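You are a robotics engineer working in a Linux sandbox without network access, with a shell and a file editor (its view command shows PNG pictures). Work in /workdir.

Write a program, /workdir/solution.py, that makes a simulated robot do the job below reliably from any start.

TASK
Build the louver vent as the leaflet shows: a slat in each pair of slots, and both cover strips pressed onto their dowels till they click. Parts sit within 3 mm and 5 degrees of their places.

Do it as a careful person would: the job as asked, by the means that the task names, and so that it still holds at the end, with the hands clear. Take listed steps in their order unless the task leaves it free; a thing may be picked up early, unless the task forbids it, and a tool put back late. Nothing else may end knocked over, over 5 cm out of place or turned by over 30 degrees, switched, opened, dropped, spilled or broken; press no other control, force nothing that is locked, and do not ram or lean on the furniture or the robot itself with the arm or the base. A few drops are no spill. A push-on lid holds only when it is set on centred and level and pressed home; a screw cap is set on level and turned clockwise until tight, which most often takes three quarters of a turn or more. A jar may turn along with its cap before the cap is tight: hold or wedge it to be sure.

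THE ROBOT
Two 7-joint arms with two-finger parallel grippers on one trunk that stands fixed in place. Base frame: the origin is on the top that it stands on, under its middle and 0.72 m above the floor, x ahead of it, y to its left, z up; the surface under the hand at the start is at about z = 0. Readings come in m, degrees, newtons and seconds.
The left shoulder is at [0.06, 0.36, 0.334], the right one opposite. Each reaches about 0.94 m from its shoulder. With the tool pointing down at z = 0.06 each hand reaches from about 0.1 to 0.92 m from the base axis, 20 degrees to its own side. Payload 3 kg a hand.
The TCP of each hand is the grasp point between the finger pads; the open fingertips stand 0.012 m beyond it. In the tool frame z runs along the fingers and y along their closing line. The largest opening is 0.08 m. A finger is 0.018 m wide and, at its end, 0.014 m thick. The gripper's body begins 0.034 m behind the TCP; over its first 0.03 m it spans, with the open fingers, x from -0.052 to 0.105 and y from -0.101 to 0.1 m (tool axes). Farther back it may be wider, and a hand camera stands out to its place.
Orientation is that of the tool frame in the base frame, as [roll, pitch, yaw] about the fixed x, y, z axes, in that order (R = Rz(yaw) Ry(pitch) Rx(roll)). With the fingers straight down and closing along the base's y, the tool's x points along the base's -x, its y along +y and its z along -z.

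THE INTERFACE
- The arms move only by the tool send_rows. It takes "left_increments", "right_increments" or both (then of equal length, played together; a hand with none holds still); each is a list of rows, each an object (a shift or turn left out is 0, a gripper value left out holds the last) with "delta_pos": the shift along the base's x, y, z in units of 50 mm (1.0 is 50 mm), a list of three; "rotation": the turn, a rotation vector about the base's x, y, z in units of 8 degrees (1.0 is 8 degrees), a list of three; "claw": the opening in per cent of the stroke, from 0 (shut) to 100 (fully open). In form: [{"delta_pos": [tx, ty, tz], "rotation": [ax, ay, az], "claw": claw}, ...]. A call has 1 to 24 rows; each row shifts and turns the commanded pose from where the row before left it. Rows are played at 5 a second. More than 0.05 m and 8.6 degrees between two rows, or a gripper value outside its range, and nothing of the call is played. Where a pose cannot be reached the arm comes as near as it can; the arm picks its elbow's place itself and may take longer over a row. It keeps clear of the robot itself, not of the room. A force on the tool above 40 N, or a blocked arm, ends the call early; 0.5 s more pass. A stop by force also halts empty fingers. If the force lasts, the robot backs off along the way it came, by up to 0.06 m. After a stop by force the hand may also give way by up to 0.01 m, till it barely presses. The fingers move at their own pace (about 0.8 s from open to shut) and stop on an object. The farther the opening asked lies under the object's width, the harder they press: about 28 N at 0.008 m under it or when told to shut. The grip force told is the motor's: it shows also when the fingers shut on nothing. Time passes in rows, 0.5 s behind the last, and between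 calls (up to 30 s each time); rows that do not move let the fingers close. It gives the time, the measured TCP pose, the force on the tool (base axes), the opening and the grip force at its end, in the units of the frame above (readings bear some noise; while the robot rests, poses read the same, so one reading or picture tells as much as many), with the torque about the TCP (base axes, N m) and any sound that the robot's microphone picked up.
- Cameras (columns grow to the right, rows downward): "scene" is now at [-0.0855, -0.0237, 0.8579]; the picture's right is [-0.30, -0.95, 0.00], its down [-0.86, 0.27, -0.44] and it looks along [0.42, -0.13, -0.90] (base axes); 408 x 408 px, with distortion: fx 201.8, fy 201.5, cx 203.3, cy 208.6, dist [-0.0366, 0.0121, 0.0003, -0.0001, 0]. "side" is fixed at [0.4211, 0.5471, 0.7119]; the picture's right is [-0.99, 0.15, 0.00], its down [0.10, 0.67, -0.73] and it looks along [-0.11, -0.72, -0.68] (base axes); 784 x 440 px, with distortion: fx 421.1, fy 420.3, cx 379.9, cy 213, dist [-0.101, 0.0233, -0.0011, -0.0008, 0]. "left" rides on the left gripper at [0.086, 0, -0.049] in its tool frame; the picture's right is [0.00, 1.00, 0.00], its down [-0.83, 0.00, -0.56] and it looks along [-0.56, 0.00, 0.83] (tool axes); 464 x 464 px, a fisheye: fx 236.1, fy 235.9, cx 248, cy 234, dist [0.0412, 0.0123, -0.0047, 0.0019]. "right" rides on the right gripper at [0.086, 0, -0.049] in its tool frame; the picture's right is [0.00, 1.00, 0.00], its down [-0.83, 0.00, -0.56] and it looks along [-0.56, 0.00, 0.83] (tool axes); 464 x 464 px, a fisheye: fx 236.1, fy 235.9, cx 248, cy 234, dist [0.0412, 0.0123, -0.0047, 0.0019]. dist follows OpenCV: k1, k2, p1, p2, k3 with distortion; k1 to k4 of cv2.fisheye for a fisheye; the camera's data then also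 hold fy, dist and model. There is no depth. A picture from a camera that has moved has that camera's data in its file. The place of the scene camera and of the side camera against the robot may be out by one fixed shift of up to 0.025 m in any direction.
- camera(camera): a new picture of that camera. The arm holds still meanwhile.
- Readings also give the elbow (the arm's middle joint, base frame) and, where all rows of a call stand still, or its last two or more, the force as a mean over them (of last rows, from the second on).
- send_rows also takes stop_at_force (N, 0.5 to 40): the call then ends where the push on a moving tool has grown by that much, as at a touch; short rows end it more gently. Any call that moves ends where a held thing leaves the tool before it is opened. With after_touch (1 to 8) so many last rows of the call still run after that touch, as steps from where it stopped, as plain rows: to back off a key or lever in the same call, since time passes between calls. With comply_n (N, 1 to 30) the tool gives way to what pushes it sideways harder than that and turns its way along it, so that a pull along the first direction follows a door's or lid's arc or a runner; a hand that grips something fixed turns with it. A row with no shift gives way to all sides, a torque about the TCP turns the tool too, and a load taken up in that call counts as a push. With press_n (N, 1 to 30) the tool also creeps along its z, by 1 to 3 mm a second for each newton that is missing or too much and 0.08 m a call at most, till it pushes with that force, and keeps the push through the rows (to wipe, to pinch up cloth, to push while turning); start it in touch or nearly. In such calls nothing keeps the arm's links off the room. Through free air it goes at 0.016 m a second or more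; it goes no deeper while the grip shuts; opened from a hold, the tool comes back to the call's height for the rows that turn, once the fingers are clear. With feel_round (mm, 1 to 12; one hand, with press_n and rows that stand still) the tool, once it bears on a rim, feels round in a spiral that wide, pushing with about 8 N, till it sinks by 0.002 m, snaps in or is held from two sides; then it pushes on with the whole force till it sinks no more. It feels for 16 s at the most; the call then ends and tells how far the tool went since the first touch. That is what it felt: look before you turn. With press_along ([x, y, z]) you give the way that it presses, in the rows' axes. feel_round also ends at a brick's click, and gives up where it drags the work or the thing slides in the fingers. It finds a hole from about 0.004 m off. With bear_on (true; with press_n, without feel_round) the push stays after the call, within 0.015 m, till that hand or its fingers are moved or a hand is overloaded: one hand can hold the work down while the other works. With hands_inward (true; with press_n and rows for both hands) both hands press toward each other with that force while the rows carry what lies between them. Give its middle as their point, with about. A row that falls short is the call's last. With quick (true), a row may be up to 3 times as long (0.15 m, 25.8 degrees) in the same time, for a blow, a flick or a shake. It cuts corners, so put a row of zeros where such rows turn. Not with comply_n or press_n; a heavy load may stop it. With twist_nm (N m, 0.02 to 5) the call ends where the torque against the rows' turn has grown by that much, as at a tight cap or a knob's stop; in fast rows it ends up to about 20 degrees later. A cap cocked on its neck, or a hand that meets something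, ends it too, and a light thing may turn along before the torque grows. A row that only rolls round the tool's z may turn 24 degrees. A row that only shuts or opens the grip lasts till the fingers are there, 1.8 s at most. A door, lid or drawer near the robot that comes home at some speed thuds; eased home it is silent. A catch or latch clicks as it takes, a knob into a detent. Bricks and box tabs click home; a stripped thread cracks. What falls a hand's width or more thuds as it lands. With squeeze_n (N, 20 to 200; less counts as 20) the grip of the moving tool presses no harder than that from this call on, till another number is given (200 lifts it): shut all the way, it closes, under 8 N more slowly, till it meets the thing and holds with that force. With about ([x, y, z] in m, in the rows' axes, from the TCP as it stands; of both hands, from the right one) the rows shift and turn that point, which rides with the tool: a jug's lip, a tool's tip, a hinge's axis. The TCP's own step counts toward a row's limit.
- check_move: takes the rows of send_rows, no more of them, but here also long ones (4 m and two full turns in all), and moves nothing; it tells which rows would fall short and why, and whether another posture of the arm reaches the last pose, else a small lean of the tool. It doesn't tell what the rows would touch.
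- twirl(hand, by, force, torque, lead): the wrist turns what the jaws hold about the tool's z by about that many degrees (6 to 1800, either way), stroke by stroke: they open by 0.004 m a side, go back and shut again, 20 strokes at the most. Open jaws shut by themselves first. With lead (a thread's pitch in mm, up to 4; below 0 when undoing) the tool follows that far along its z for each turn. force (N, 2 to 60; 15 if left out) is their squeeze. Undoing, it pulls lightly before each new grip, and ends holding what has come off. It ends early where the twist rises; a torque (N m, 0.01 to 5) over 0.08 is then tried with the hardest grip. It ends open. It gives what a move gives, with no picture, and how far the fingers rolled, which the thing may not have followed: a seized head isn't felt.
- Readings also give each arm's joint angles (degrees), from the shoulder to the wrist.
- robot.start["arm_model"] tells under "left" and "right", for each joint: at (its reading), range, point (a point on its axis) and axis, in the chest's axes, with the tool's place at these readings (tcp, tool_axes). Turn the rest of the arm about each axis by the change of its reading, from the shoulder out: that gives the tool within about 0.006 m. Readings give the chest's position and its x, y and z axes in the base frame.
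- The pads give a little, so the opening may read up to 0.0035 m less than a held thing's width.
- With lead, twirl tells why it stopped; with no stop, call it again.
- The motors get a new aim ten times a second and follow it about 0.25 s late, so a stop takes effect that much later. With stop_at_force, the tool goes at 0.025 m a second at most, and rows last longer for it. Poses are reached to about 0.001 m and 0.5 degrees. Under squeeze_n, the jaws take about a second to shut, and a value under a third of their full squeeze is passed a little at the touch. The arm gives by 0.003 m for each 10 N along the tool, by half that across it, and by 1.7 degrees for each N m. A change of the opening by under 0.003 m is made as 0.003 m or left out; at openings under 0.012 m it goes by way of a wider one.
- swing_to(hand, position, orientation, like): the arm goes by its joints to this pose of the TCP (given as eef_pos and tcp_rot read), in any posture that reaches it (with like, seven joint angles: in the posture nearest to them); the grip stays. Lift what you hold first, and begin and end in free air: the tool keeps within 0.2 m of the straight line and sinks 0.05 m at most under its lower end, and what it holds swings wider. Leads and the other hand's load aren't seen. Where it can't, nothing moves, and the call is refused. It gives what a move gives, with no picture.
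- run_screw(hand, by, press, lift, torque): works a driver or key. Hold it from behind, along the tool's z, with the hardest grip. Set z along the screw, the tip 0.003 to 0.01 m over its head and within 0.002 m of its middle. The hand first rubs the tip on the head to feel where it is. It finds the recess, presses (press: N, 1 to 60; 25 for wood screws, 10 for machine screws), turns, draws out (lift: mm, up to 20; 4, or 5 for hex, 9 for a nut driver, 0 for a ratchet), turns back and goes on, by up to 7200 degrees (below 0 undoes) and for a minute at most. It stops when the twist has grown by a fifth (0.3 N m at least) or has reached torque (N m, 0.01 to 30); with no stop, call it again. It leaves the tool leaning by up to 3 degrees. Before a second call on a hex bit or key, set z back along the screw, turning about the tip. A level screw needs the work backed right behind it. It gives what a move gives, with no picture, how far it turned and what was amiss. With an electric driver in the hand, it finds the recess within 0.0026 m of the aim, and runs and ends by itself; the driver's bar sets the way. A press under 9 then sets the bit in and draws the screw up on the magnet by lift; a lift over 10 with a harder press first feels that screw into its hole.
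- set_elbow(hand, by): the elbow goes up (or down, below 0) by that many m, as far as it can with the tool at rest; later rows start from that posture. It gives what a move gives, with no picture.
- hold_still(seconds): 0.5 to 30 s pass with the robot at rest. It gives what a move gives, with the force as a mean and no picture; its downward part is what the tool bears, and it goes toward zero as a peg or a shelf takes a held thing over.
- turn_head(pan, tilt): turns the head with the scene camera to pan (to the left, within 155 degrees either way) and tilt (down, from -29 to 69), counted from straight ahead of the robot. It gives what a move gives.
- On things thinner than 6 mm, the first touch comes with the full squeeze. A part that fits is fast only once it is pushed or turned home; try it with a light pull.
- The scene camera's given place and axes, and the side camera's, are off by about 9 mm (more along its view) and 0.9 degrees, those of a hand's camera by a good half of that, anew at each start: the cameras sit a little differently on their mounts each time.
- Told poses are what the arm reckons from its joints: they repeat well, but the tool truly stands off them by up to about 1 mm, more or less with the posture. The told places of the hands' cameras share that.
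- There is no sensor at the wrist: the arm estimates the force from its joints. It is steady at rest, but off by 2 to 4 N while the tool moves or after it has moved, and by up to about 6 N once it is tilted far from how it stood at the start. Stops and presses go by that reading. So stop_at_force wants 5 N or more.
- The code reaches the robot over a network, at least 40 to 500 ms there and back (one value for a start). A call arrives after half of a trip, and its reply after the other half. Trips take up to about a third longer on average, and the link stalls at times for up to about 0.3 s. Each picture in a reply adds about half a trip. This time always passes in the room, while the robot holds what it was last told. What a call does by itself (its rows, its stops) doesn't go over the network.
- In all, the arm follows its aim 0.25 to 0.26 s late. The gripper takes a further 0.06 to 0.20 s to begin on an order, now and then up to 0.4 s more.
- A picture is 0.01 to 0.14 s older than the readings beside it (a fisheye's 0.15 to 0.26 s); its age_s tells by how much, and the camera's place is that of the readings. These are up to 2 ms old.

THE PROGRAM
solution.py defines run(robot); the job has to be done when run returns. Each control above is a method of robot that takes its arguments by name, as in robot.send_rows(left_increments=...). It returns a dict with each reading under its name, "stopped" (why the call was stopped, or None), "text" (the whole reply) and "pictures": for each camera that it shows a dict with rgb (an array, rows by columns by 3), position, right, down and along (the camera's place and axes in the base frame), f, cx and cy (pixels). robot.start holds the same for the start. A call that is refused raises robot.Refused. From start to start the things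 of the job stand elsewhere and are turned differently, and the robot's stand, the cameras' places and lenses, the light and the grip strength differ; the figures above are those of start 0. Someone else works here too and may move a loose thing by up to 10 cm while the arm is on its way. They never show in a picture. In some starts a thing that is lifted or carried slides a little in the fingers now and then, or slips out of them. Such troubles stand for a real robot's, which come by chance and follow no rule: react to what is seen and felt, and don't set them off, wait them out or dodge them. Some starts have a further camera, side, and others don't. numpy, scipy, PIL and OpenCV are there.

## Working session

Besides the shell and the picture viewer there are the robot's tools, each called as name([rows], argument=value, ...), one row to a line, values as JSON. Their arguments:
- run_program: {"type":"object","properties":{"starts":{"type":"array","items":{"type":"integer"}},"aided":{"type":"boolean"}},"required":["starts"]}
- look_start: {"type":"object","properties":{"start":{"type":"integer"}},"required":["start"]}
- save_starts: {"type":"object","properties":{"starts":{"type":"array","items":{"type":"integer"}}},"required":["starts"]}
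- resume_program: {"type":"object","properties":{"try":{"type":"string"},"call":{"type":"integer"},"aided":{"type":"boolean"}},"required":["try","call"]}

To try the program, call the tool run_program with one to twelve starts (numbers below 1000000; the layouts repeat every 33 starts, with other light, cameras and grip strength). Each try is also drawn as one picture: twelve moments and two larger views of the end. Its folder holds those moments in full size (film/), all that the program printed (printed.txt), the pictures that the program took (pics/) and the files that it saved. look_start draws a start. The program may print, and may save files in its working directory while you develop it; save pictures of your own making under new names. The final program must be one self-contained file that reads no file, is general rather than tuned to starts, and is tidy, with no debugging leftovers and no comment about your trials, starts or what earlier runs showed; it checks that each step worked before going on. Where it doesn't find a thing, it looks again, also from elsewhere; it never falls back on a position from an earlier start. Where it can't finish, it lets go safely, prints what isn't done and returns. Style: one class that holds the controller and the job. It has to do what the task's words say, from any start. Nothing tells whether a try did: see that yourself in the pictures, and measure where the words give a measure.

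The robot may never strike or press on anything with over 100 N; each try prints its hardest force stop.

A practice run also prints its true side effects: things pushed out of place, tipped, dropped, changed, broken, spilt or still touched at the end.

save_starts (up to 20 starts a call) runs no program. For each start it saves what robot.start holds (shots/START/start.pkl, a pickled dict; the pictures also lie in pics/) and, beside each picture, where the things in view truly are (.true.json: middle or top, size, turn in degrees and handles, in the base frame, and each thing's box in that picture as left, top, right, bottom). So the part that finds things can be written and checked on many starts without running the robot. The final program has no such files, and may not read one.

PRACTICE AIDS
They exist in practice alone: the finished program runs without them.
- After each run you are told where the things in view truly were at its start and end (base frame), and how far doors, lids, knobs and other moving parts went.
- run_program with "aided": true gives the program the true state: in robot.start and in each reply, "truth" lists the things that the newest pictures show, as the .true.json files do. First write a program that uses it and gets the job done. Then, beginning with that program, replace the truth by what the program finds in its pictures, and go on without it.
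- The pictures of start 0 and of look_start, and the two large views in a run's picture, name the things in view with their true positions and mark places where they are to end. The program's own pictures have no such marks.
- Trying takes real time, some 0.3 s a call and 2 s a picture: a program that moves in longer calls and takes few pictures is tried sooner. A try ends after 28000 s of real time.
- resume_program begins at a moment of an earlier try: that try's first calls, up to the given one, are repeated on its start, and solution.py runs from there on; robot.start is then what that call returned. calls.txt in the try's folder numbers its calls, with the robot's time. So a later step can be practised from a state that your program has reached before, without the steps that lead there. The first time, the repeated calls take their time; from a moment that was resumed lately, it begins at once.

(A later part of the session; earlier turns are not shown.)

```bash
cd /workdir && ls && cat build.sh && wc -l src/*.py && ls runs | tail -15
```

```text
__pycache__
aid_full.py
base.py
brief.py
build.sh
bur.py
cal.pkl
chk.py
col.py
dev.py
e1.py
e2.py
e3.py
e4.py
e5.py
e6.py
e60.py
e61.py
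e62.py
e63.py
e64.py
e65.py
e66.py
e67.py
e68.py
e69.py
e7.py
e70.py
e71.py
e72.py
ed.py
ent.py
ent2.py
ent3.py
ent4.py
entered.pkl
ev.py
final.py
fit0.py
fm.py
held.pkl
held.py
home.pkl
kin.py
lay.pkl
lint.py
look1.py
mc.pkl
meet.py
mont.py
moved.py
pics
probeD.pkl
q1.py
q10.py
q11.py
q12.py
q13.py
q14.py
q15.py
q16.py
q17.py
q18.py
q19.py
q2.py
q20.py
q21.py
q22.py
q3.py
q30.py
q31.py
q32.py
q33.py
q34.py
q35.py
q36.py
q37.py
q38.py
q39.py
q4.py
q40.py
q41.py
q42.py
q43.py
q44.py
q45.py
q46.py
q47.py
q48.py
q49.py
q5.py
q50.py
q51.py
q52.py
q53.py
q54.py
q55.py
q56.py
q57.py
q6.py
q60.py
q61.py
q62.py
q63.py
q64.py
q65.py
q66.py
q7.py
q8.py
q9.py
res.py
runs
shots
show.py
slides.py
solution.py
src
src_bak10
src_bak11
src_bak12
src_bak9
src_v1
st.py
start0
strays.py
summ.py
surveys.pkl
sv.py
t1.py
t2.py
t3.py
t4.py
t5.py
t_hand.py
t_slat.py
t_strip.py
t_survey.py
v
vis0.py
#!/bin/bash
cd /workdir; cat src/10_head.py src/30_arm.py src/40_vision.py src/50_job.py > final.py
if [ "$1" = final ]; then cp final.py solution.py; else cat final.py src/90_dev.py > solution.py; echo "CFG = dict($1)" >> solution.py; fi
python3 -m py_compile solution.py && wc -l final.py; true
   136 src/10_head.py
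   242 src/30_arm.py
   311 src/40_vision.py
   794 src/50_job.py
   138 src/90_dev.py
    24 src/91_probe.py
   130 src/aid1.py
    25 src/exp1.py
    27 src/exp2.py
  1827 total
054_start172
054_start173
054_start174
054_start175
054_start180
055_start110
055_start112
055_start113
055_start115
055_start117
055_start118
055_start119
055_start121
055_start122
055_start127
```

```bash
cd /workdir && cat src/50_job.py
```

```text
    # ---------------------------------------------------------------- knowing the bench

    def survey(self):
        """Pictures of the whole bench from both raised hands."""
        for hand in HANDS * 2:
            self.park(hand, SURVEY)
        return [self.look(hand) for hand in HANDS]

    def looks(self, views=None):
        """Pictures of the bench for one search after another: from both raised hands, then from over its middle."""
        yield views or self.survey()
        for hand in HANDS:
            self.travel(hand, shift(0.36, self.arm[hand].shoulder[1] / 4, 0.42) @ DOWN @ turn("y", 20))
            yield [self.look(hand)]

    def find_frame(self, first_views):
        for views in self.looks(first_views):
            for place in self.search(views, (*MIDDLE, 0.025), 0.5, 0.005, range(0, 180, 4),
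                                     self.frame_score, 0.45, (0.3, 0.2)):
                return at_height(place, 0)
        raise RuntimeError("the frame was not found")

    def know_frame(self, views=None):
        """Finds the frame and measures it with each hand, unless its place is known."""
        if not self.frames:
            self.frame = self.find_frame(views)
            for hand in HANDS * 3:
                if hand not in self.frames:
                    self.calibrate(hand)
        if not self.frames:
            raise RuntimeError("the frame could not be measured")

    def calibrate(self, hand):
        """Measures the frame, and how the camera sits on the hand, from several sides."""
        ahead = shift(*self.frame[:3, 3]) @ turn("z", heading(self.away()))
        side, views = np.sign(self.arm[hand].shoulder[1]), []
        for y, z, yaw, roll in ((0, 0.24, 0, 0), (0.05, 0.14, -40, 0), (-0.05, 0.14, 40, 0), (0.07, 0.125, 0, -25)):
            spot = ahead @ shift(0, side * y, z) @ turn("z", side * yaw + self.chance.uniform(-5, 5))
            pose = spot @ turn("x", side * roll) @ DOWN @ turn("y", 10)
            if self.strain(hand, pose) < math.inf and self.travel(hand, pose):
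                views.append(self.look(hand))
        top, angles = carry(self.frame, (0, 0, 0.025)), heading(self.frame[:, 0]) + np.arange(-6, 7)
        if found := views and self.search(views[:1], top, 0.05, 0.002, angles, self.frame_score, 0.3, (0.3, 0.2)):
            mount = self.mount[hand]
            fit = best_of(self.align(views, mount, at_height(found[0], 0) @ turn("z", flip)) for flip in (0, 180))
            self.mount[hand] = fit.mount if fit.met > 0.72 else mount
            if fit.met > 0.72:
                self.frame = self.frames[hand] = fit.pose

    def align(self, views, mount, place):
        """Fits the frame from a rough place, and the camera's mount along with it."""
        hand, edges = views[0].hand, self.frame_edges()
        self.mount[hand] = mount
        sight = carry(place, (0, 0, FRAME_TOP)) - self.camera(views[0])[:3, 3]
        starts = [shift(*(0.004 * self.away() - depth * sight / sight[2])) @ place
                  for depth in np.arange(-0.02, 0.031, 0.005)]
        fit = best_of(self.fit(views[:1], edges, PALE, start, (0.004, 0.004, 0.004, 0.7, 0.7, 1)) for start in starts)
        self.mount[hand] = inv(views[0].tool) @ raised(self.camera(views[0]), -fit.pose[2, 3])
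        for play in (0.003, 0.001):
            doubt = play, play, 0.0001, 0.02, 0.02, 100 * play
            fit = self.fit(views, edges, PALE, level(fit.pose, 0), doubt, (play, 170 * play))
            fit.mount = self.mount[hand] = self.mount[hand] @ fit.mount
        return fit

    def find_leaflet(self, first_views):
        """The middle of the leaflet's foot, with x away from the robot; if unseen, all behind the frame is avoided."""
        behind = shift(*self.frame[:3, 3]) @ turn("z", heading(self.away())) @ shift(FRAME_OUT[1] + 0.04)
        angles, size = heading(self.away()) - np.arange(78, 103, 1.5), (LEAFLET[1], LEAFLET[0])
        for views in self.looks(first_views):
            for place in self.search(views, behind[:3, 3], 0.2, 0.004, angles, self.leaflet_score, 0.9, size):
                return place @ turn("z", 90)
        return behind

    def outline_bench(self, views):
        """Finds the leaflet and the bench's outline."""
        self.leaflet = self.find_leaflet(views)
        size, cell = 201, 0.01
        red = (self.overhead(views, (*MIDDLE, 0), size, cell)[..., 0] > 0.6).astype(np.uint8)
        red = cv2.morphologyEx(red, cv2.MORPH_OPEN, np.ones((3, 3)))
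        patches = cv2.findContours(red, cv2.RETR_EXTERNAL, cv2.CHAIN_APPROX_NONE)[0]
        points = np.concatenate([patch for patch in patches if cv2.contourArea(patch) > 100])
        self.bench = ((cv2.convexHull(points) - (size - 1) / 2) * cell + MIDDLE).astype(np.float32)

    def inland(self, pose):
        """How far a place lies within the bench's outline."""
        return cv2.pointPolygonTest(self.bench, tuple(pose[:2, 3]), True)

    def on_bench(self, pose):
        """Whether a place is on the bench, and neither on the frame nor on or behind the leaflet."""
        on_frame = (np.abs(carry(inv(self.frame), pose[:3, 3])[:2]) < (0.2, 0.13)).all()
        return not on_frame and self.in_sight(pose) and self.inland(pose) > 0.02

    def in_sight(self, pose):
        """Whether a place is neither at the leaflet's foot nor covered by it, as the robot sees it."""
        x, y, _ = carry(inv(self.leaflet), pose[:3, 3])
        return x < -0.022 or abs(y) > LEAFLET[1] / 2 + 0.02 + 0.6 * x

    def list_slats(self, views):
        """Finds the stands, and the slats in each of them with the help of a closer picture."""
        self.slats, angles = [], range(0, 180, 3)
        stands = self.search(views, (*MIDDLE, 0.035), 0.7, 0.008, angles[::5], self.stand_score, 0.15, (0.14, 0.14))
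        for stand in list(filter(self.on_bench, stands))[:2]:
            centre = at_height(stand, SLAT_TOP)[:3, 3]
            close = self.look_round(centre, [(*self.chance.uniform(-0.015, 0.015, 2), 0.22)])
            least, size = 0.8 if close else 0.5, (0.13, 0.025)
            for place in self.search(views + close, centre, 0.15, 0.0015, angles, self.slat_score, least, size):
                if self.on_bench(place) and all(apart(place, known)[0] > 0.025 for known in self.slats):
                    self.slats.append(place @ DOWN)
        self.grooves += [slat for slat in self.slats if all(apart(slat, groove)[0] > 0.02 for groove in self.grooves)]

    def list_strips(self, views):
        centre, angles = (*MIDDLE, STRIP[2]), range(0, 180, 2)
        found = self.search(views, centre, 0.7, 0.004, angles, self.strip_score, 0.7, (0.3, 0.024))
        self.strips = [place @ DOWN for place in found if self.on_bench(place)][:2 - len(self.covers)]

    def search_again(self, parts, lister):
        """Lists parts anew if none is known, looking from one place after another; tells whether any is known then."""
        for views in () if parts() else self.looks():
            lister(views)
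            if parts():
                break
        return bool(parts())

    def sheets(self, inset=0.0):
        """The leaflet's two sides, as boxes (pose, size); an inset allows for the hand's rounded corners."""
        feet = (inset, 20), (LEAFLET[0] - inset, -20)
        return [(self.leaflet @ shift(x) @ turn("y", lean), (0, *LEAFLET[1:])) for x, lean in feet]

    def solids(self):
        """All that is known to stand on the bench, as boxes (pose, size)."""
        top, (x_out, y_out), (x_in, y_in) = raised(self.frame, FRAME_TOP) @ DOWN, FRAME_OUT, FRAME_IN
        boxes = [(top @ shift(x, y, -DOWEL[2]), DOWEL) for x in (-DOWEL_X, DOWEL_X) for y in (-DOWEL_Y, DOWEL_Y)]
        for s in (-1, 1):
            boxes += [(top @ shift(0, s * (y_in + y_out) / 2), (2 * x_out, y_out - y_in, FRAME_TOP)),
                      (top @ shift(s * (x_in + x_out) / 2), (x_out - x_in, 2 * y_in, FRAME_TOP)),
                      (top @ shift(0, s * (y_out + 0.012), 0.016), (2 * x_out + 0.048, 0.024, 0.02)),
                      (top @ shift(s * (x_out + 0.012), 0, 0.016), (0.024, 2 * y_out, 0.02))]
        for groove in self.grooves:
            boxes += [(at_height(groove, z), (0.1, width, z)) for width, z in ((0.04, 0.012), (0.018, 0.024))]
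        boxes += [(slat, SLAT) for slat in self.slats + self.slats_in()]
        return self.sheets(0.01) + boxes + [(strip, STRIP) for strip in self.strips + self.covers]

    @staticmethod
    def obstacles(part, boxes):
        """Points of the bench and of the boxes that are near a part, without that part itself."""
        bench = shift(*part[:2, 3]), (0.3, 0.3, 0)
        points = np.concatenate([block(pose, size) for pose, size in [bench, *boxes] if pose is not part])
        return points[np.linalg.norm(points - part[:3, 3], axis=1) < 0.26]

    @staticmethod
    def clearance(tool, size, points):
        """The least gap between the points and the hand, as that comes in along its z and shuts on a part."""
        x, y, z = carry(inv(tool), points).T
        boxes = [(-0.034, 0.034, -1, 0.101, -0.034), (-0.052, 0.105, -1, 0.03, -0.034)]
        boxes += [(-0.009, 0.009, 0.58 * size[1], OPENING[size] / 2 + thickness, reach)
                  for thickness, reach in ((0.0145, FINGERTIP - 0.005), (0.022, -0.006), (0.029, -0.016))]
        return min(np.max([left - x, x - right, inner - np.abs(y), np.abs(y) - outer, z - reach], axis=0).min()
                   for left, right, inner, outer, reach in boxes)

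    # ---------------------------------------------------------------- taking a part

    def choose(self, parts, size, places):
        """The easiest way to bring one of the parts to its place: which hand, and where on the part it grips."""
        options, best = [], SimpleNamespace(cost=math.inf)
        for part in parts:
            boxes, room = (self.sheets(), 0.013) if parts is self.slats else (self.solids(), 0.003)
            points = self.obstacles(part, boxes)
            for (rank, grip), flip in itertools.product(GRIPS[size], (0, 180)):
                grasp = part @ turn("z", flip) @ inv(grip)
                gap = self.clearance(grasp, size, points)
                for hand in self.frames if gap > -0.001 else ():
                    effort = rank + 400 * max(room - gap, 0) + 0.2 * (hand in self.parked)
                    for distance, rotation in (apart(pose, grasp) for tried, pose in self.barred if tried == hand):
                        effort += 2 * (distance < 0.006 and rotation < 5) + 0.4 * (distance < 0.08)
                    for extra, place in places(grip, part):
                        cost = effort + extra + np.dot(apart(grasp @ grip, place), (2, 1 / 150))
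                        options.append(SimpleNamespace(cost=cost, hand=hand, part=part, size=size,
                                                       grip=grip, grasp=grasp, place=place, groove=None))
        for option in sorted(options, key=lambda item: item.cost):
            for pose in (option.grasp, option.place @ inv(option.grip)):
                if option.cost < best.cost:
                    option.cost += self.strain(option.hand, pose, at_height(pose, max(pose[2, 3], SWING)))
            if option.cost < best.cost:
                best = option
        return best if best.cost < math.inf else None

    def holds(self, hand, size):
        return abs(self.opening(hand) - size[1] + 0.001) < 0.003

    def fetch(self, plan, locate=None):
        """Goes over the planned part, measures it if told how to, and takes it; tells whether it is held."""
        hand, part = plan.hand, plan.grasp @ plan.grip
        self.barred.append((hand, plan.grasp))
        self.grip(hand, OPENING[plan.size])
        if not self.travel(hand, shift(*-HOVER[plan.size] * part[:3, 2]) @ plan.grasp):
            return False
        if locate and (part := locate(self.look(hand), part)) is None:
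            return False
        plan.grasp = part @ inv(plan.grip)
        if not self.take(plan):
            return False
        self.barred, self.tried = [], []
        return True

    def take(self, plan):
        """Comes down on a part, shuts the fingers and lifts it; lets go again if it is not held."""
        hand, size, grasp, back = plan.hand, plan.size, plan.grasp, -plan.part[:3, 2]
        hover, near = shift(*HOVER[size] * back) @ grasp, shift(*0.021 * back) @ grasp
        if self.move(hand, hover) and self.move(hand, near, step=0.005, stop_at_force=10):
            self.settle(hand, near, 0.001)
            self.move(hand, shift(*-0.021 * back) @ self.aim[hand], step=0.005, stop_at_force=10)
        if apart(self.tool(hand), grasp)[0] < 0.0055:
            self.grip(hand, 0)
            if self.opening(hand) > 0.003 and self.draw_out(plan) and self.holds(hand, size):
                return True
            self.grip(hand, OPENING[size])
        self.move(hand, shift(*0.03 * back) @ self.aim[hand], step=0.015)
        return False

    def draw_out(self, plan):
        """Lifts a gripped part; one in a slot is drawn along that, and toward its higher end to free the lower."""
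        x, y, z = np.abs(carry(inv(self.frame), block(plan.grasp @ plan.grip, plan.size))).T
        if ((x < FRAME_IN[0]) & (np.abs(y - FRAME_IN[1] - 0.006) < 0.004) & (z < FRAME_TOP - 0.003)).any():
            slot, length = self.frame[:3, 0] + self.frame[:3, 2], plan.part[:3, 0]
            ways, force = [0.011 * slot, 0.035 * slot + np.clip(0.4 * length[2], -0.03, 0.03) * length], 20
        elif self.holds(plan.hand, plan.size):
            ways, force = [(0, 0, 0.02)], 10
        else:
            return False
        path = [shift(*way) @ self.aim[plan.hand] for way in ways]
        return self.move(plan.hand, *path, step=0.005, stop_at_force=force)

    def measure_held(self, view, size, grip):
        """How a part sits in the fingers; it may have slid, and swung round by its weight or as it was drawn out."""
        def measure(pose):
            swing = 0.7 + 50 * abs(grip[0, 3])
            for doubt in ((0.002, 0.0005, 0.003, 0.3, swing, 0.4), (0.001, 0.0003, 0.002, 0.2, 0.7, 0.2)):
                edges = self.strip_edges() if size == STRIP else self.near_outline(view, pose, size)
                fit = self.fit([view], edges, LIGHT if size == STRIP else BROWN, pose, doubt)
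                pose = fit.pose
            return fit

        fit = measure(view.tool @ grip)
        if fit.met < (0.5 if size == SLAT else 0.7):
            pitches = (0, 5, -5, 10, -10, 15, -15) if size == SLAT else np.array([0, 6, 12, 20]) * -np.sign(grip[0, 3])
            slides = itertools.product(pitches, (0, -0.007, 0.007), (0, 0.005, -0.005))
            fit = best_of(measure(view.tool @ turn("y", pitch) @ grip @ shift(x, 0, z)) for pitch, x, z in slides)
        return fit

    def measure_frame(self, view):
        """The frame's pose in a close view; if it is not there, what was known of its place is dropped."""
        known = self.frames.get(view.hand, self.frame)
< truncated lines 254-511 >
...berth < len(self.empty):
            self.empty.pop(berth)
        elif flat is None or berth is not None:
            self.slats = []
        else:
            plan = self.by_faces(flat) or self.choose([flat], FLAT, self.flat_places)
            hemmed_in = plan is None and any(apart(flat, slat)[0] < 0.09 for slat in self.slats)
            if hemmed_in and all(apart(flat, other)[0] > 0.02 for other in self.put_off):
                self.put_off.append(flat)
            elif self.fetch_or_drag(FLAT, flat, plan):
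                if passed := plan if plan.size == SLAT else self.hand_over(plan):
                    return passed
                self.lay_down(plan)
        return None

    # ---------------------------------------------------------------- the slats

    @staticmethod
    def home(frame, slot):
        """The pose of a slat that is all the way in its slots."""
        middle = frame @ shift(HOME_X - slot * SLOT_PITCH, 0, HOME_Z)
        return middle @ turn("y", 45) @ turn("z", 90) @ DOWN @ shift(z=-SLAT[2] / 2)

    def slats_in(self):
        return [self.home(self.frame, slot) for slot in range(SLOTS) if slot not in self.empty]

    def mouth(self, frame, tilt, side):
        """A slat that leans by tilt, with its lower edge just inside the mouths of the next pair of slots."""
        edge = frame @ shift(FIRST_MOUTH - self.empty[0] * SLOT_PITCH - 0.0039, 0, FRAME_TOP - 0.0047)
        return edge @ turn("y", tilt) @ turn("z", 90 * side) @ DOWN @ shift(z=-SLAT[2])

    def lean(self, grip, side, taken=None):
        """The most that a slat can lean at its slots before the hand's body nears the frame or a standing slat."""
        tops = [carry(slat, np.linspace((-0.08, 0, 0), (0.08, 0, 0), 9)) for slat in self.slats if slat is not taken]
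        for tilt in range(32, 14, -1):
            tool = self.mouth(self.frame, tilt, side) @ inv(grip)
            x, y, z = carry(inv(tool), np.reshape(tops, (-1, 3))).T
            struck = ((np.abs(x - 0.025) < 0.085) & (np.abs(y) < 0.106) & (z < -0.028)).any()
            if carry(tool, BODY_POINTS)[:, 2].min() > FRAME_TOP + 0.003 and not struck:
                break
        return tilt

    def slat_places(self, grip, slat=None):
        tilts = {side: self.lean(grip, side, slat) for side in (-1, 1)}
        return [(max(30 - tilt, 0) / 8, self.mouth(self.frame, tilt, side)) for side, tilt in tilts.items()]

    def locate_slat(self, view, expected):
        """The standing slat at an expected place, measured, or None."""
        angles, doubt = heading(expected[:, 0]) + np.arange(-9, 10, 1.5), (0.002, 0.001, 0.0002, 0.05, 0.05, 1)
        for place in self.search([view], expected[:3, 3], 0.02, 0.001, angles, self.slat_score, 0.6, (0.13, 0.025)):
            poses = [place @ OVER @ shift(x) for x in (0, -0.007, 0.007)]
            fit = best_of(self.fit([view], self.outline(view, pose, SLAT), WOOD, pose, doubt) for pose in poses)
            if fit.met > 0.35:
                return level(fit.pose, SLAT_TOP) @ OVER
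        return None

    def fetch_slat(self):
        """Takes a slat from a stand and gives its plan. Failing, it lists them anew or looks round, by turns."""
        known = self.search_again(lambda: self.slats, self.list_slats)
        plan = known and self.choose(self.slats, SLAT, self.slat_places)
        if not plan:
            self.lost = self.put_off.pop() if self.put_off else self.suspect_place(FLAT)
            return None
        self.slats = [slat for slat in self.slats if slat is not plan.part]
        if self.fetch(plan, self.locate_slat):
            plan.groove = plan.grasp @ plan.grip
            error = shift(*between(plan.part, plan.groove)[0])
            for poses in (self.slats, self.grooves):
                poses[:] = [error @ pose if apart(pose, plan.part)[0] < 0.18 else pose for pose in poses]
            return plan
        self.tried.append(self.as_flat(plan.part))
        if len(self.tried) % 2:
            self.slats = []
        else:
            self.lost = self.tried[-1]
        return None

    def slat_stage(self, hand, side, grip):
        """Where a slat is looked at: above its slots, with its near end in front of the plain top of the rail."""
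        eye = carry(inv(grip), self.mount[hand][:3, 3])
        behind = max(eye[0] + (SLAT[0] / 2 - eye[0]) * (SLAT[2] + 0.02 - eye[2]) / (z - eye[2]) for z in (0, SLAT[2]))
        mouth = self.mouth(self.frame, self.lean(grip, side), side)
        return shift(*-0.012 * self.frame[:3, 0]) @ mouth @ shift(np.clip(behind, 0.075, 0.096) - behind, 0, -0.027)

    def insert_slat(self, plan):
        """Brings the held slat over its slots, measures both and sets it in; tells whether it was let go there."""
        hand, side = plan.hand, np.sign(plan.place[:3, 0] @ -self.frame[:3, 1])
        stage = functools.partial(self.slat_stage, hand, side)
        goal = stage(plan.grip)
        origin, end = (carry(inv(self.frame), pose[:3, 3])[0] for pose in (self.aim[hand], goal))
        entry = shift(*(math.copysign(0.21, origin) - end) * self.frame[:3, 0]) @ goal
        path = [entry, goal] if abs(origin) > 0.21 and self.strain(hand, entry @ inv(plan.grip)) < math.inf else [goal]
        planned, view = plan.grip, self.bring(plan, *path) and self.present(plan, stage)
        if not view or abs((inv(planned) @ plan.grip)[2, 3]) > 0.005 or (frame := self.measure_frame(view)) is None:
            return False
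        return self.enter_slots(plan, self.mouth(frame, self.lean(plan.grip, side), side))

    def enter_slots(self, plan, mouth):
        """Dips one end in, slides it to its slot's back and lowers the other; lets go unless an end is caught."""
        hand, corner = plan.hand, shift(-SLAT[0] / 2, 0, SLAT[2])
        # A dowel stands right behind the first slot, which leaves less room for the raised end.
        dip, aside = corner @ turn("y", 4) @ inv(corner), 0.0028 if self.empty[0] else 0.0019
        above = mouth @ shift(aside, 0, -0.011) @ dip
        self.settle(hand, above @ inv(plan.grip))
        tool, free = inv(above) @ self.aim[hand], self.load(hand)
        steps = [mouth @ shift(x) @ dip for x in (aside, aside, -0.0013, -0.0013)]
        steps += [mouth @ shift(x, 0, 0.0015) for x in (-0.0013, -0.0013, 0, 0)]
        lowered = self.holds(hand, SLAT) and self.move(hand, *(step @ tool for step in steps), step=0.003, angle=1.5)
        entered = lowered and (free - self.load(hand)) @ mouth[:3, 2] < 4.7
        if entered:
            self.grip(hand, 0.012)
            self.send(hand, [{}])
        self.move(hand, mouth @ shift(z=-0.022) @ tool, step=0.01)
        return entered

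    def slat_height(self, view, slot):
        """How far up its slots a slat stands, or None if its upper edge is not seen all along them."""
        if (frame := self.measure_frame(view)) is None:
            return None
        home, lifts = self.home(frame, slot), np.arange(-0.001, 0.009, 0.00025)
        face = self.project(view, carry(home, np.linspace((-0.055, 0.003, 0.016), (0.055, 0.003, 0.016), 20)))[None]
        if np.mean(self.sample(view.red, face) > 0.5) > 0.2:
            return None
        poses = np.array([home @ shift(z=-lift) for lift in lifts])
        edges = np.array(self.edge((-0.066, -0.003, CHAMFER), (0.066, -0.003, CHAMFER), 36, (0, 1, 0)))
        quarters = self.contrast(view, poses, edges, 1.2).reshape(len(lifts), 4, -1).mean(axis=2)
        return lifts[quarters.argmax(axis=0)].max() if quarters.max(axis=0).min() > 0.3 else None

    def slat_is_home(self, hand):
        """Looks down on the newest slat, and pushes it along its slots if it has stopped short."""
        slot, tilted = self.empty[0], self.aim[hand]
        over = shift(*-0.04 * self.frame[:3, 0]) @ at_height(tilted, SWING)
        for pushes in range(4):
            self.move(hand, raised(self.aim[hand], 0.02), over)
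            height = self.slat_height(self.look(hand), slot)
            if height is not None and height < 0.0019:
                return True
            if height is None or pushes == 3:
                break
            top = self.home(self.frames.get(hand, self.frame), slot)
            upright = [tilted[:3, 0] * (1, 1, 0), tilted[:3, 1] * (1, 1, 0), (0, 0, -1)]
            push = rigid(upright, (*top[:2, 3], FRAME_TOP + FINGERTIP))
            self.grip(hand, 0)
            if self.strain(hand, push) < math.inf and self.move(hand, raised(push, 0.04)):
                self.move(hand, shift(*-0.014 * top[:3, 2]) @ push, push, step=0.003, stop_at_force=10)
        self.lost = self.as_flat(self.home(self.frame, slot))
        return False

    def build_slats(self):
        for _ in range(SLOTS + 30):
            self.know_frame()
            plan = self.fetch_slat() if self.lost is None else self.recover_slat()
            if plan and not self.insert_slat(plan):
                self.lay_down(plan)
            elif plan and self.slat_is_home(plan.hand):
                self.empty.pop(0)
            if not self.empty:
                return
        raise RuntimeError("a slat would not go in")

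    # ---------------------------------------------------------------- the cover strips

    @staticmethod
    def seat(frame, rail, flip):
        return frame @ shift(0, rail * DOWEL_Y, FRAME_TOP + STRIP[2]) @ turn("z", flip) @ DOWN

    def locate_strip(self, view, expected):
        """The strip on the bench at an expected place, measured, or None."""
        angles, doubt = heading(expected[:, 0]) + np.arange(-6, 7), (0.004, 0.002, 0.0005, 0.1, 0.1, 1)
        for place in self.search([view], expected[:3, 3], 0.025, 0.002, angles, self.strip_score, 0.3, (0.3, 0.024)):
            fit = self.fit([view], self.strip_edges(), LIGHT, place @ OVER, doubt)
            if fit.met > 0.45:
                return level(fit.pose, STRIP[2]) @ OVER
        return None

    def strip_places(self, rail, *_):
        return [(0, self.seat(self.frame, rail, flip)) for flip in (0, 180)]

    def fetch_strip(self, rail):
        """Takes a strip from the bench and gives its plan. Failing, it lists them anew or looks round, by turns."""
        if not self.search_again(lambda: self.strips, self.list_strips):
            self.lost = self.suspect_place(STRIP)
            return None
        plan = self.choose(self.strips, STRIP, functools.partial(self.strip_places, rail))
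        strip = plan.part if plan else self.strips[0]
        self.strips = [other for other in self.strips if other is not strip]
        if self.fetch_or_drag(STRIP, strip, plan, self.locate_strip):
            return plan
        if len(self.tried) % 2:
            self.strips, self.lost = [], None
        return None

    def recover_strip(self, rail):
        """Picks up the strip that got away, or brings it nearer to that; gives the plan for it, or None."""
        strip, self.lost = self.find_stray(STRIP, self.lost), None
        if strip is None:
            self.strips = []
            return None
        # A shallower grip keeps the fingertips above the edges of the rails.
        plan = self.choose([raised(strip, 0.0015)], STRIP, functools.partial(self.strip_places, rail))
        return plan if self.fetch_or_drag(STRIP, strip, plan) else None

    def set_strip(self, plan, rail):
        """Lowers the held strip over both dowels, feeling for them if need be; gives its seat if it is left there."""
        hand, flip = plan.hand, 180 * (plan.place[:3, 0] @ self.frame[:3, 0] > 0)
        stage, self.heard = shift(*-0.052 * rail * self.frame[:3, 1]) @ raised(plan.place, 0.022), ""
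        for _ in range(3):
            view = self.bring(plan, stage) and self.present(plan, lambda _: stage)
            if not view or (frame := self.measure_frame(view)) is None:
                break
            seat = self.seat(frame, rail, flip)
            tool = seat @ inv(plan.grip)
            self.move(hand, raised(self.aim[hand], 0.018), raised(tool, 0.04), raised(tool, 0.022), step=0.015)
            if not self.holds(hand, STRIP):
                break
            self.settle(hand, raised(tool, 0.015), 0.0003)
            if self.holds(hand, STRIP):
                self.move(hand, raised(self.aim[hand], -0.0155), step=0.003, stop_at_force=10)
            for _ in range(2):
                if self.holds(hand, STRIP) and self.tool(hand)[2, 3] > tool[2, 3] + 0.003:
                    self.bear(hand, [{}] * 5, 8, feel_round=3)
            move, rotation = between(tool, self.tool(hand))
            down = np.linalg.norm(move[:2]) < 0.0027 and move[2] < 0.003 and abs(rotation[2]) < 1
            if down or not self.holds(hand, STRIP):
                self.grip(hand, OPENING[STRIP])
                self.lift_off(hand)
                return seat
            self.lift_off(hand)
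        return None

    def press_strip(self, hand, seat):
        """Presses a strip down with shut fingertips until it clicks; one that rides on top of a dowel is not forced."""
        self.grip(hand, 0)
        for along in (0, 0.1, -0.1, 0):
            touch = seat @ shift(along, 0, -FINGERTIP)
            self.move(hand, raised(touch, 0.016), step=0.02)
            self.move(hand, raised(touch, -0.008), step=0.003, stop_at_force=8)
            self.bear(hand, [{}] * 9, 16, comply_n=4)
            seated = abs(self.tool(hand)[2, 3] - touch[2, 3]) < 0.004
            for force in (24, 30, 5) if seated else ():
                self.bear(hand, [{}] * 9, force, comply_n=4)
            self.lift_off(hand)
            if seated and ("snap" in self.heard or "click" in self.heard):
                return True
            if not seated:
                break
        self.lost = seat
        return False

    def build_strips(self):
        far = round(self.away() @ self.frame[:3, 1])
        for rail in (far, -far):
            for _ in range(20):
                self.know_frame()
                plan = self.fetch_strip(rail) if self.lost is None else self.recover_strip(rail)
                seat = plan and self.set_strip(plan, rail)
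                if plan and seat is None:
                    self.lay_down(plan)
                elif plan and self.press_strip(plan.hand, seat):
                    self.covers.append(seat)
                    break
            else:
                raise RuntimeError("a cover strip would not go on")

    # ---------------------------------------------------------------- the job

    def run(self):
        try:
            views = self.survey()
            self.know_frame(views)
            self.outline_bench(views)
            self.list_slats(views)
            self.list_strips(views)
            self.build_slats()
            self.build_strips()
        except RuntimeError as reason:
            print(f"Not finished, {reason}.")
            print(f"{len(self.empty)} slats and {2 - len(self.covers)} cover strips are not in place.")
        for hand in HANDS:
            self.park(hand)


def run(robot):
    LouverJob(robot).run()
```

```bash
cd /workdir && ./build.sh final && python3 lint.py && cmp final.py solution.py && sed -n 254,511p src/50_job.py
```

```text
1483 final.py
unknown attrs set() unused methods {'run', '__init__'}
unused top [] long 0
        for cover in self.covers:
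            self.hide_part(view, cover, STRIP)
        fit = self.fit([view], self.frame_edges(), PALE, known, (0.0015, 0.0015, 0.001, 0.25, 0.25, 0.3))
        if fit.met < 0.15:
            self.frames = {}
            return None
        return fit.pose if fit.met > 0.4 else known

    def hide_part(self, view, pose, size):
        cuts = np.linspace(-size[0] / 2, size[0] / 2, 13)
        for ends in zip(cuts, cuts[1:]):
            self.hide(view, carry(pose, list(itertools.product(ends, (-size[1] / 2, size[1] / 2), (0, size[2])))))

    def present(self, plan, stage):
        """Shows the held part at stage(grip) until a picture confirms how it is held; gives that picture."""
        for _ in range(4):
            view = self.holds(plan.hand, plan.size) and self.look(plan.hand)
            if not self.holds(plan.hand, plan.size):
                break
            fit, before = self.measure_held(view, plan.size, plan.grip), plan.grip
            if fit.met > 0.35:
                plan.grip = inv(view.tool) @ fit.pose
                distance, rotation = apart(plan.grip, before)
                if distance < 0.006 and rotation < 3:
                    self.hide_part(view, fit.pose, plan.size)
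                    return view
            aside = shift(0, *self.chance.uniform(-0.003, 0, 2))
            self.move(plan.hand, stage(plan.grip) @ aside @ inv(plan.grip), step=0.01)
        return None

    def shelves(self, size, grip):
        """Where a held part can be put down on the frame: a strip along its middle, a slat on the near rail."""
        place = shift(*-0.0875 * (size != STRIP) * self.away()) @ raised(self.frame, FRAME_TOP + size[2])
        roll = math.degrees(math.atan2(-grip[1, 2], grip[1, 1]))
        return [place @ turn("z", flip) @ DOWN @ turn("x", roll) for flip in (0, 180)]

    def lay_down(self, plan):
        """Puts a part that is still held down to be taken anew, and notes where to look for it."""
        hand, tool = plan.hand, inv(plan.grip)
        if self.opening(hand) > 0.003:
            places = self.shelves(plan.size, plan.grip) if plan.groove is None else [plan.groove]
            costs = [self.strain(hand, place @ tool) + apart(place @ tool, self.aim[hand])[1] / 150 for place in places]
            if self.bring(plan, raised(places[np.argmin(costs)], 0.035)):
                self.settle(hand, self.aim[hand])
        if self.opening(hand) > 0.003:
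            self.move(hand, at_height(self.aim[hand], FINGERTIP), step=0.004, stop_at_force=7)
            self.grip(hand, OPENING[plan.size])
        self.lost = self.tool(hand) @ plan.grip

    # ---------------------------------------------------------------- a part that has got away

    def look_round(self, centre, spots=((0, 0, 0.22), (0, 0.11, 0.16), (-0.09, 0, 0.16), (0, -0.11, 0.16))):
        """Pictures of a place from spots over it; by default from above and from three sides."""
        ahead, views = shift(*centre[:2]) @ turn("z", heading(self.away())), []
        beyond = max((centre - self.frame[:3, 3]) @ self.away(), 0)
        poses = [ahead @ shift(0.06 - beyond + x, y, z) @ DOWN @ turn("y", 20) for x, y, z in spots]
        hand = min(self.frames, key=lambda h: sum(min(self.strain(h, pose), 3) for pose in poses) + (h in self.parked))
        self.withdraw(hand)
        self.grip(hand, 0.08)
        for pose in poses:
            if self.strain(hand, pose) < math.inf and self.travel(hand, pose):
                views.append(self.look(hand))
        return views

    @staticmethod
    def as_flat(slat):
        """The pose of a slat by one of its faces instead of by its upper edge."""
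        return slat @ shift(0, SLAT[1] / 2, SLAT[2] / 2) @ turn("x", 90)

    @staticmethod
    def as_upright(flat):
        """The pose of a leaning or standing slat by its upper edge instead of by one of its faces."""
        return flat @ shift(z=FLAT[2] / 2) @ turn("x", math.copysign(90, flat[2, 1])) @ shift(z=-SLAT[2] / 2)

    @staticmethod
    def coincide(size, a, b, reach):
        """Whether two poses of a lying part are parallel and within a reach along its length, width and height."""
        offset = inv(a @ shift(z=size[2] / 2)) @ b @ shift(z=size[2] / 2)
        return (np.abs(offset[:3, 3]) < reach).all() and abs(offset[0, 0]) > 0.99

    def berths(self):
        """The empty slots and grooves that a slat may fall into."""
        grooves = [groove for groove in self.grooves if all(apart(groove, slat)[0] > 0.02 for slat in self.slats)]
        return [self.home(self.frame, slot) for slot in self.empty] + grooves

    def berth_of(self, flat):
        """The index of the berth that a slat at this pose stands in, or None."""
        for index, berth in enumerate(map(self.as_flat, self.berths())):
            reach = (0.006, 0.009, 0.004) if index < len(self.empty) else (0.02, 0.009, 0.009)
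            if self.coincide(FLAT, berth, flat, reach) and abs(berth[:3, 2] @ flat[:3, 2]) > 0.95:
                return index
        return None

    def accounted_for(self, size, pose):
        """Whether a part at this pose is one that waits where it is known to or is in its place already."""
        if size == STRIP:
            return any(self.coincide(STRIP, strip, pose, (0.06, 0.012, 0.008)) for strip in self.covers + self.strips)
        slats = map(self.as_flat, self.slats + self.slats_in())
        return any(self.coincide(FLAT, slat, pose, (0.04, 0.013, 0.011)) for slat in slats)

    def plausibility(self, size, pose):
        """0 for a part that would pass through other things at this pose, less than 1 if nothing known bears it."""
        core = block(pose @ shift(z=size[2] / 2), (size[0], size[1] - size[2], 0))
        gaps = np.min([(np.abs(carry(inv(box @ shift(z=extent[2] / 2)), core)) - np.divide(extent, 2)).max(axis=1)
                       for box, extent in self.solids()], axis=0)
        if np.mean(gaps < -0.001) > 0.095:
            return 0
        return 1 if min(gaps.min(), core[:, 2].min()) < size[2] / 2 + 0.006 else 0.7

    @staticmethod
    def levelled(size, pose):
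        """A pose that is nearly flat on the bench or on the frame, made exactly so."""
        middle = pose @ shift(z=size[2] / 2)
        for floor in (0, FRAME_TOP):
            if abs(middle[2, 3] - floor - size[2] / 2) < 0.003 and pose[2, 2] < -0.97 and abs(pose[2, 0]) < 0.05:
                return level(middle, floor + size[2]) @ OVER
        return pose

    def attempts(self, size, pose):
        return sum(self.coincide(size, tried, pose, (0.01, 0.01, 0.01)) for tried in self.tried)

    def merit(self, size, likeness, pose):
        """How far a pose is believed to be that of the missing part."""
        if size == FLAT and self.berth_of(pose) is not None:
            return likeness * 1.25
        if self.accounted_for(size, pose) or not self.in_sight(pose):
            return 0
        return likeness * self.plausibility(size, pose) - 0.05 * self.attempts(size, pose)

    def guesses(self, views, size, expected):
        """Rough poses that a stray part may have: lying at some height, or for a slat standing or in a berth."""
        (x, y, _), angles, poses = expected[:3, 3], range(0, 180, 3), [expected]
        score = functools.partial(self.lying_score, size)
        for view, z in itertools.product(views[::2], (0.008, 0.028, 0.048)):
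            found = self.search([view], (x, y, z), 0.17, 0.002, angles, score, 0.1, (0.85 * size[0], 0.008))
            poses += [place @ DOWN for place in found[:5]]
        if size == FLAT:
            for z in (SLAT[2], SLAT_TOP, FRAME_TOP + SLAT[2]):
                found = self.search(views[:1], (x, y, z), 0.12, 0.0015, angles, self.slat_score, 0.42, (0.13, 0.012))
                standing = [self.as_flat(place @ DOWN) for place in found]
                poses += [pose for pose in standing if not self.accounted_for(FLAT, pose)][:2]
            poses += [self.as_flat(berth) for berth in self.berths() if apart(berth, expected)[0] < 0.22]
        return poses

    def strips_by_holes(self, views):
        """Strips that lie along the frame, where their edges hardly show against the rails."""
        top, angles = carry(self.frame, (0, 0, FRAME_TOP + STRIP[2])), heading(self.frame[:, 0]) + np.arange(-9, 9, 0.6)
        found = self.search(views, top, 0.12, 0.0013, angles, self.holes_score, 1.3, (0.3, 0.03))
        return [place @ DOWN for place in found]

    def find_stray(self, size, expected):
        """The pose of a slat or strip that lies astray near an expected one, or None."""
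        views = self.look_round(expected[:3, 3])
        if len(views) > 1:
            fits = [self.climb(views, size, guess) for guess in self.guesses(views, size, expected)]
            fits += [(0.5, strip) for strip in self.strips_by_holes(views)] if size == STRIP else []
            merit, pose = max(((self.merit(size, *fit), fit[1]) for fit in fits), key=lambda item: item[0])
            if merit > 0.25:
                return self.levelled(size, pose)
        self.searched.append(expected)
        return None

    def suspect_place(self, size):
        """The likeliest place on the whole bench for a missing part, among those not searched yet."""
        score = functools.partial(self.lying_score, size)
        for place in self.search(self.survey(), (*MIDDLE, 0.02), 0.7, 0.005, range(0, 180, 5), score, 0.05, (0.1, 0.1)):
            fresh = all(np.linalg.norm((place - other)[:2, 3]) > 0.06 for other in self.searched)
            if fresh and self.in_sight(place) and self.inland(place) > 0:
                return place @ DOWN
        raise RuntimeError("a part is missing")

    def drag(self, size, pose):
        """Draws a hemmed-in part into the open under the shut fingertips; gives its new pose."""
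        middle, room = level(pose, pose[2, 3]) @ DOWN, (size[0] / 2 + 0.003, size[1] / 2 + 0.02)
        points = self.obstacles(middle, self.solids())
        points = points[points[:, 2] > 0.003]
        robot = np.array([(0, 0), *(arm.shoulder[:2] for arm in self.arm.values())])

        def crowding(way):
            local = [np.abs(carry(inv(shift(*share * way) @ middle), points)[:, :2]) for share in (0.3, 0.6, 1)]
            nearness = np.sum(np.linalg.norm(robot - (middle[:3, 3] + way)[:2], axis=1) ** -2)
            return nearness + sum((near < room).all(axis=1).sum() for near in local)

        def ends(_, spot):
            off_middle = apart(spot, middle)[0] / size[0]
            return [(5 * off_middle, shift(*way) @ spot @ turn("z", flip)) for flip in (0, 180)]

        way = min((carry(turn("z", angle), 0.045 * middle[:3, 1]) for angle in range(0, 360, 30)), key=crowding)
        plan = self.choose([middle @ shift(share * size[0]) for share in (0, -0.16, 0.16, -0.4, 0.4)], SPOT, ends)
        if plan is None:
            return pose
        self.barred.append((plan.hand, plan.grasp))
        self.grip(plan.hand, 0)
        if self.travel(plan.hand, raised(plan.grasp, 0.02)):
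            self.move(plan.hand, raised(plan.grasp, -0.01), step=0.003, stop_at_force=6)
            self.bear(plan.hand, self.rows(middle, [shift(*way) @ middle], 0.004, 1), 6)
            self.lift_off(plan.hand)
        return shift(*way) @ pose

    def fetch_or_drag(self, size, part, plan, locate=None):
        """Picks a lying part up, or drags it if there is no plan or two have failed; tells whether it is held."""
        feasible = plan and self.attempts(size, part) % 3 < 2
        self.tried.append(part)
        if feasible and self.fetch(plan, locate):
            return True
        self.lost = part if feasible else self.drag(size, part)
        return False

    def by_faces(self, flat):
        """A plan to take a steep slat by its faces, with a shallow grip that may right it somewhat, or None."""
        slat = self.as_upright(flat)
        tilt = math.degrees(math.atan2(slat[2, 1], -slat[2, 2]))
        for most in (5, 15, 25, 45) if abs(tilt) < 52 else ():
            righted = slat @ shift(z=0.008) @ turn("x", np.clip(tilt, -most, most)) @ shift(z=-0.008)
            if plan := self.choose([righted @ shift(z=-0.004)], SLAT, self.slat_places):
                plan.grip = plan.grip @ shift(z=0.004)
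                return plan
        return None

    @staticmethod
    def can_offer(grip):
        """Whether a flat slat is held squarely and near the camera's end, which leaves room for the other hand."""
        return grip[0, 3] < -0.04 and grip[1, 1] > 0.99 and grip[0, 0] > 0.99

    def flat_places(self, grip, _):
        """A flat slat can be laid on the frame for a better grip, which is spared if the other hand can take it."""
        return [(2.5 * (not self.can_offer(grip)), shelf) for shelf in self.shelves(FLAT, grip)]

    def hand_over(self, plan):
        """Passes a slat, held by its edges, to the other hand, which takes it by its faces; gives the new plan."""
        giver, taker, side = plan.hand, self.other(plan.hand), np.sign(self.arm[plan.hand].shoulder[1])
        x, y, _ = self.frame[:3, 3] - 0.03 * self.away()
        meeting = shift(x, np.clip(y, -0.07, 0.07), 0.17) @ turn("z", -15 * side) @ turn("x", -45 * side) @ DOWN
        if not self.can_offer(plan.grip) or not self.bring(plan, meeting) or not self.present(plan, lambda _: meeting):
            return None
        slat, grip = self.as_upright(self.tool(giver) @ plan.grip), GRIPS[SLAT][3][1]
        down, grasp = slat[:3, 2], slat @ inv(grip)
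        self.grip(taker, OPENING[SLAT])
        if self.swing(taker, shift(*-0.11 * down) @ grasp):
            if self.move(taker, shift(*-0.03 * down) @ grasp) and self.move(taker, grasp, step=0.005, stop_at_force=8):
                self.grip(taker, 0)
            if self.holds(taker, SLAT):
                self.grip(giver, 0.056)
                self.move(giver, self.aim[giver] @ shift(z=-0.03), self.aim[giver] @ shift(z=-0.11))
                places = self.slat_places(grip)
                _, place = min(places, key=lambda item: item[0] + self.strain(taker, item[1] @ inv(grip)))
                self.travel(taker, at_height(place @ inv(grip), 0.15))
                return SimpleNamespace(hand=taker, size=SLAT, grip=grip, place=place, groove=None)
            self.grip(taker, OPENING[SLAT])
            self.move(taker, shift(*-0.11 * down) @ grasp)
        self.travel(giver, at_height(plan.place @ inv(plan.grip), 0.15))
        return None

    def recover_slat(self):
        """Picks up the slat that got away, or brings it nearer to that; gives the plan for it, or None."""
        flat, self.lost = self.find_stray(FLAT, self.lost), None
        berth = None if flat is None else self.berth_of(flat)
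        if berth is not None and berth < len(self.empty):
```

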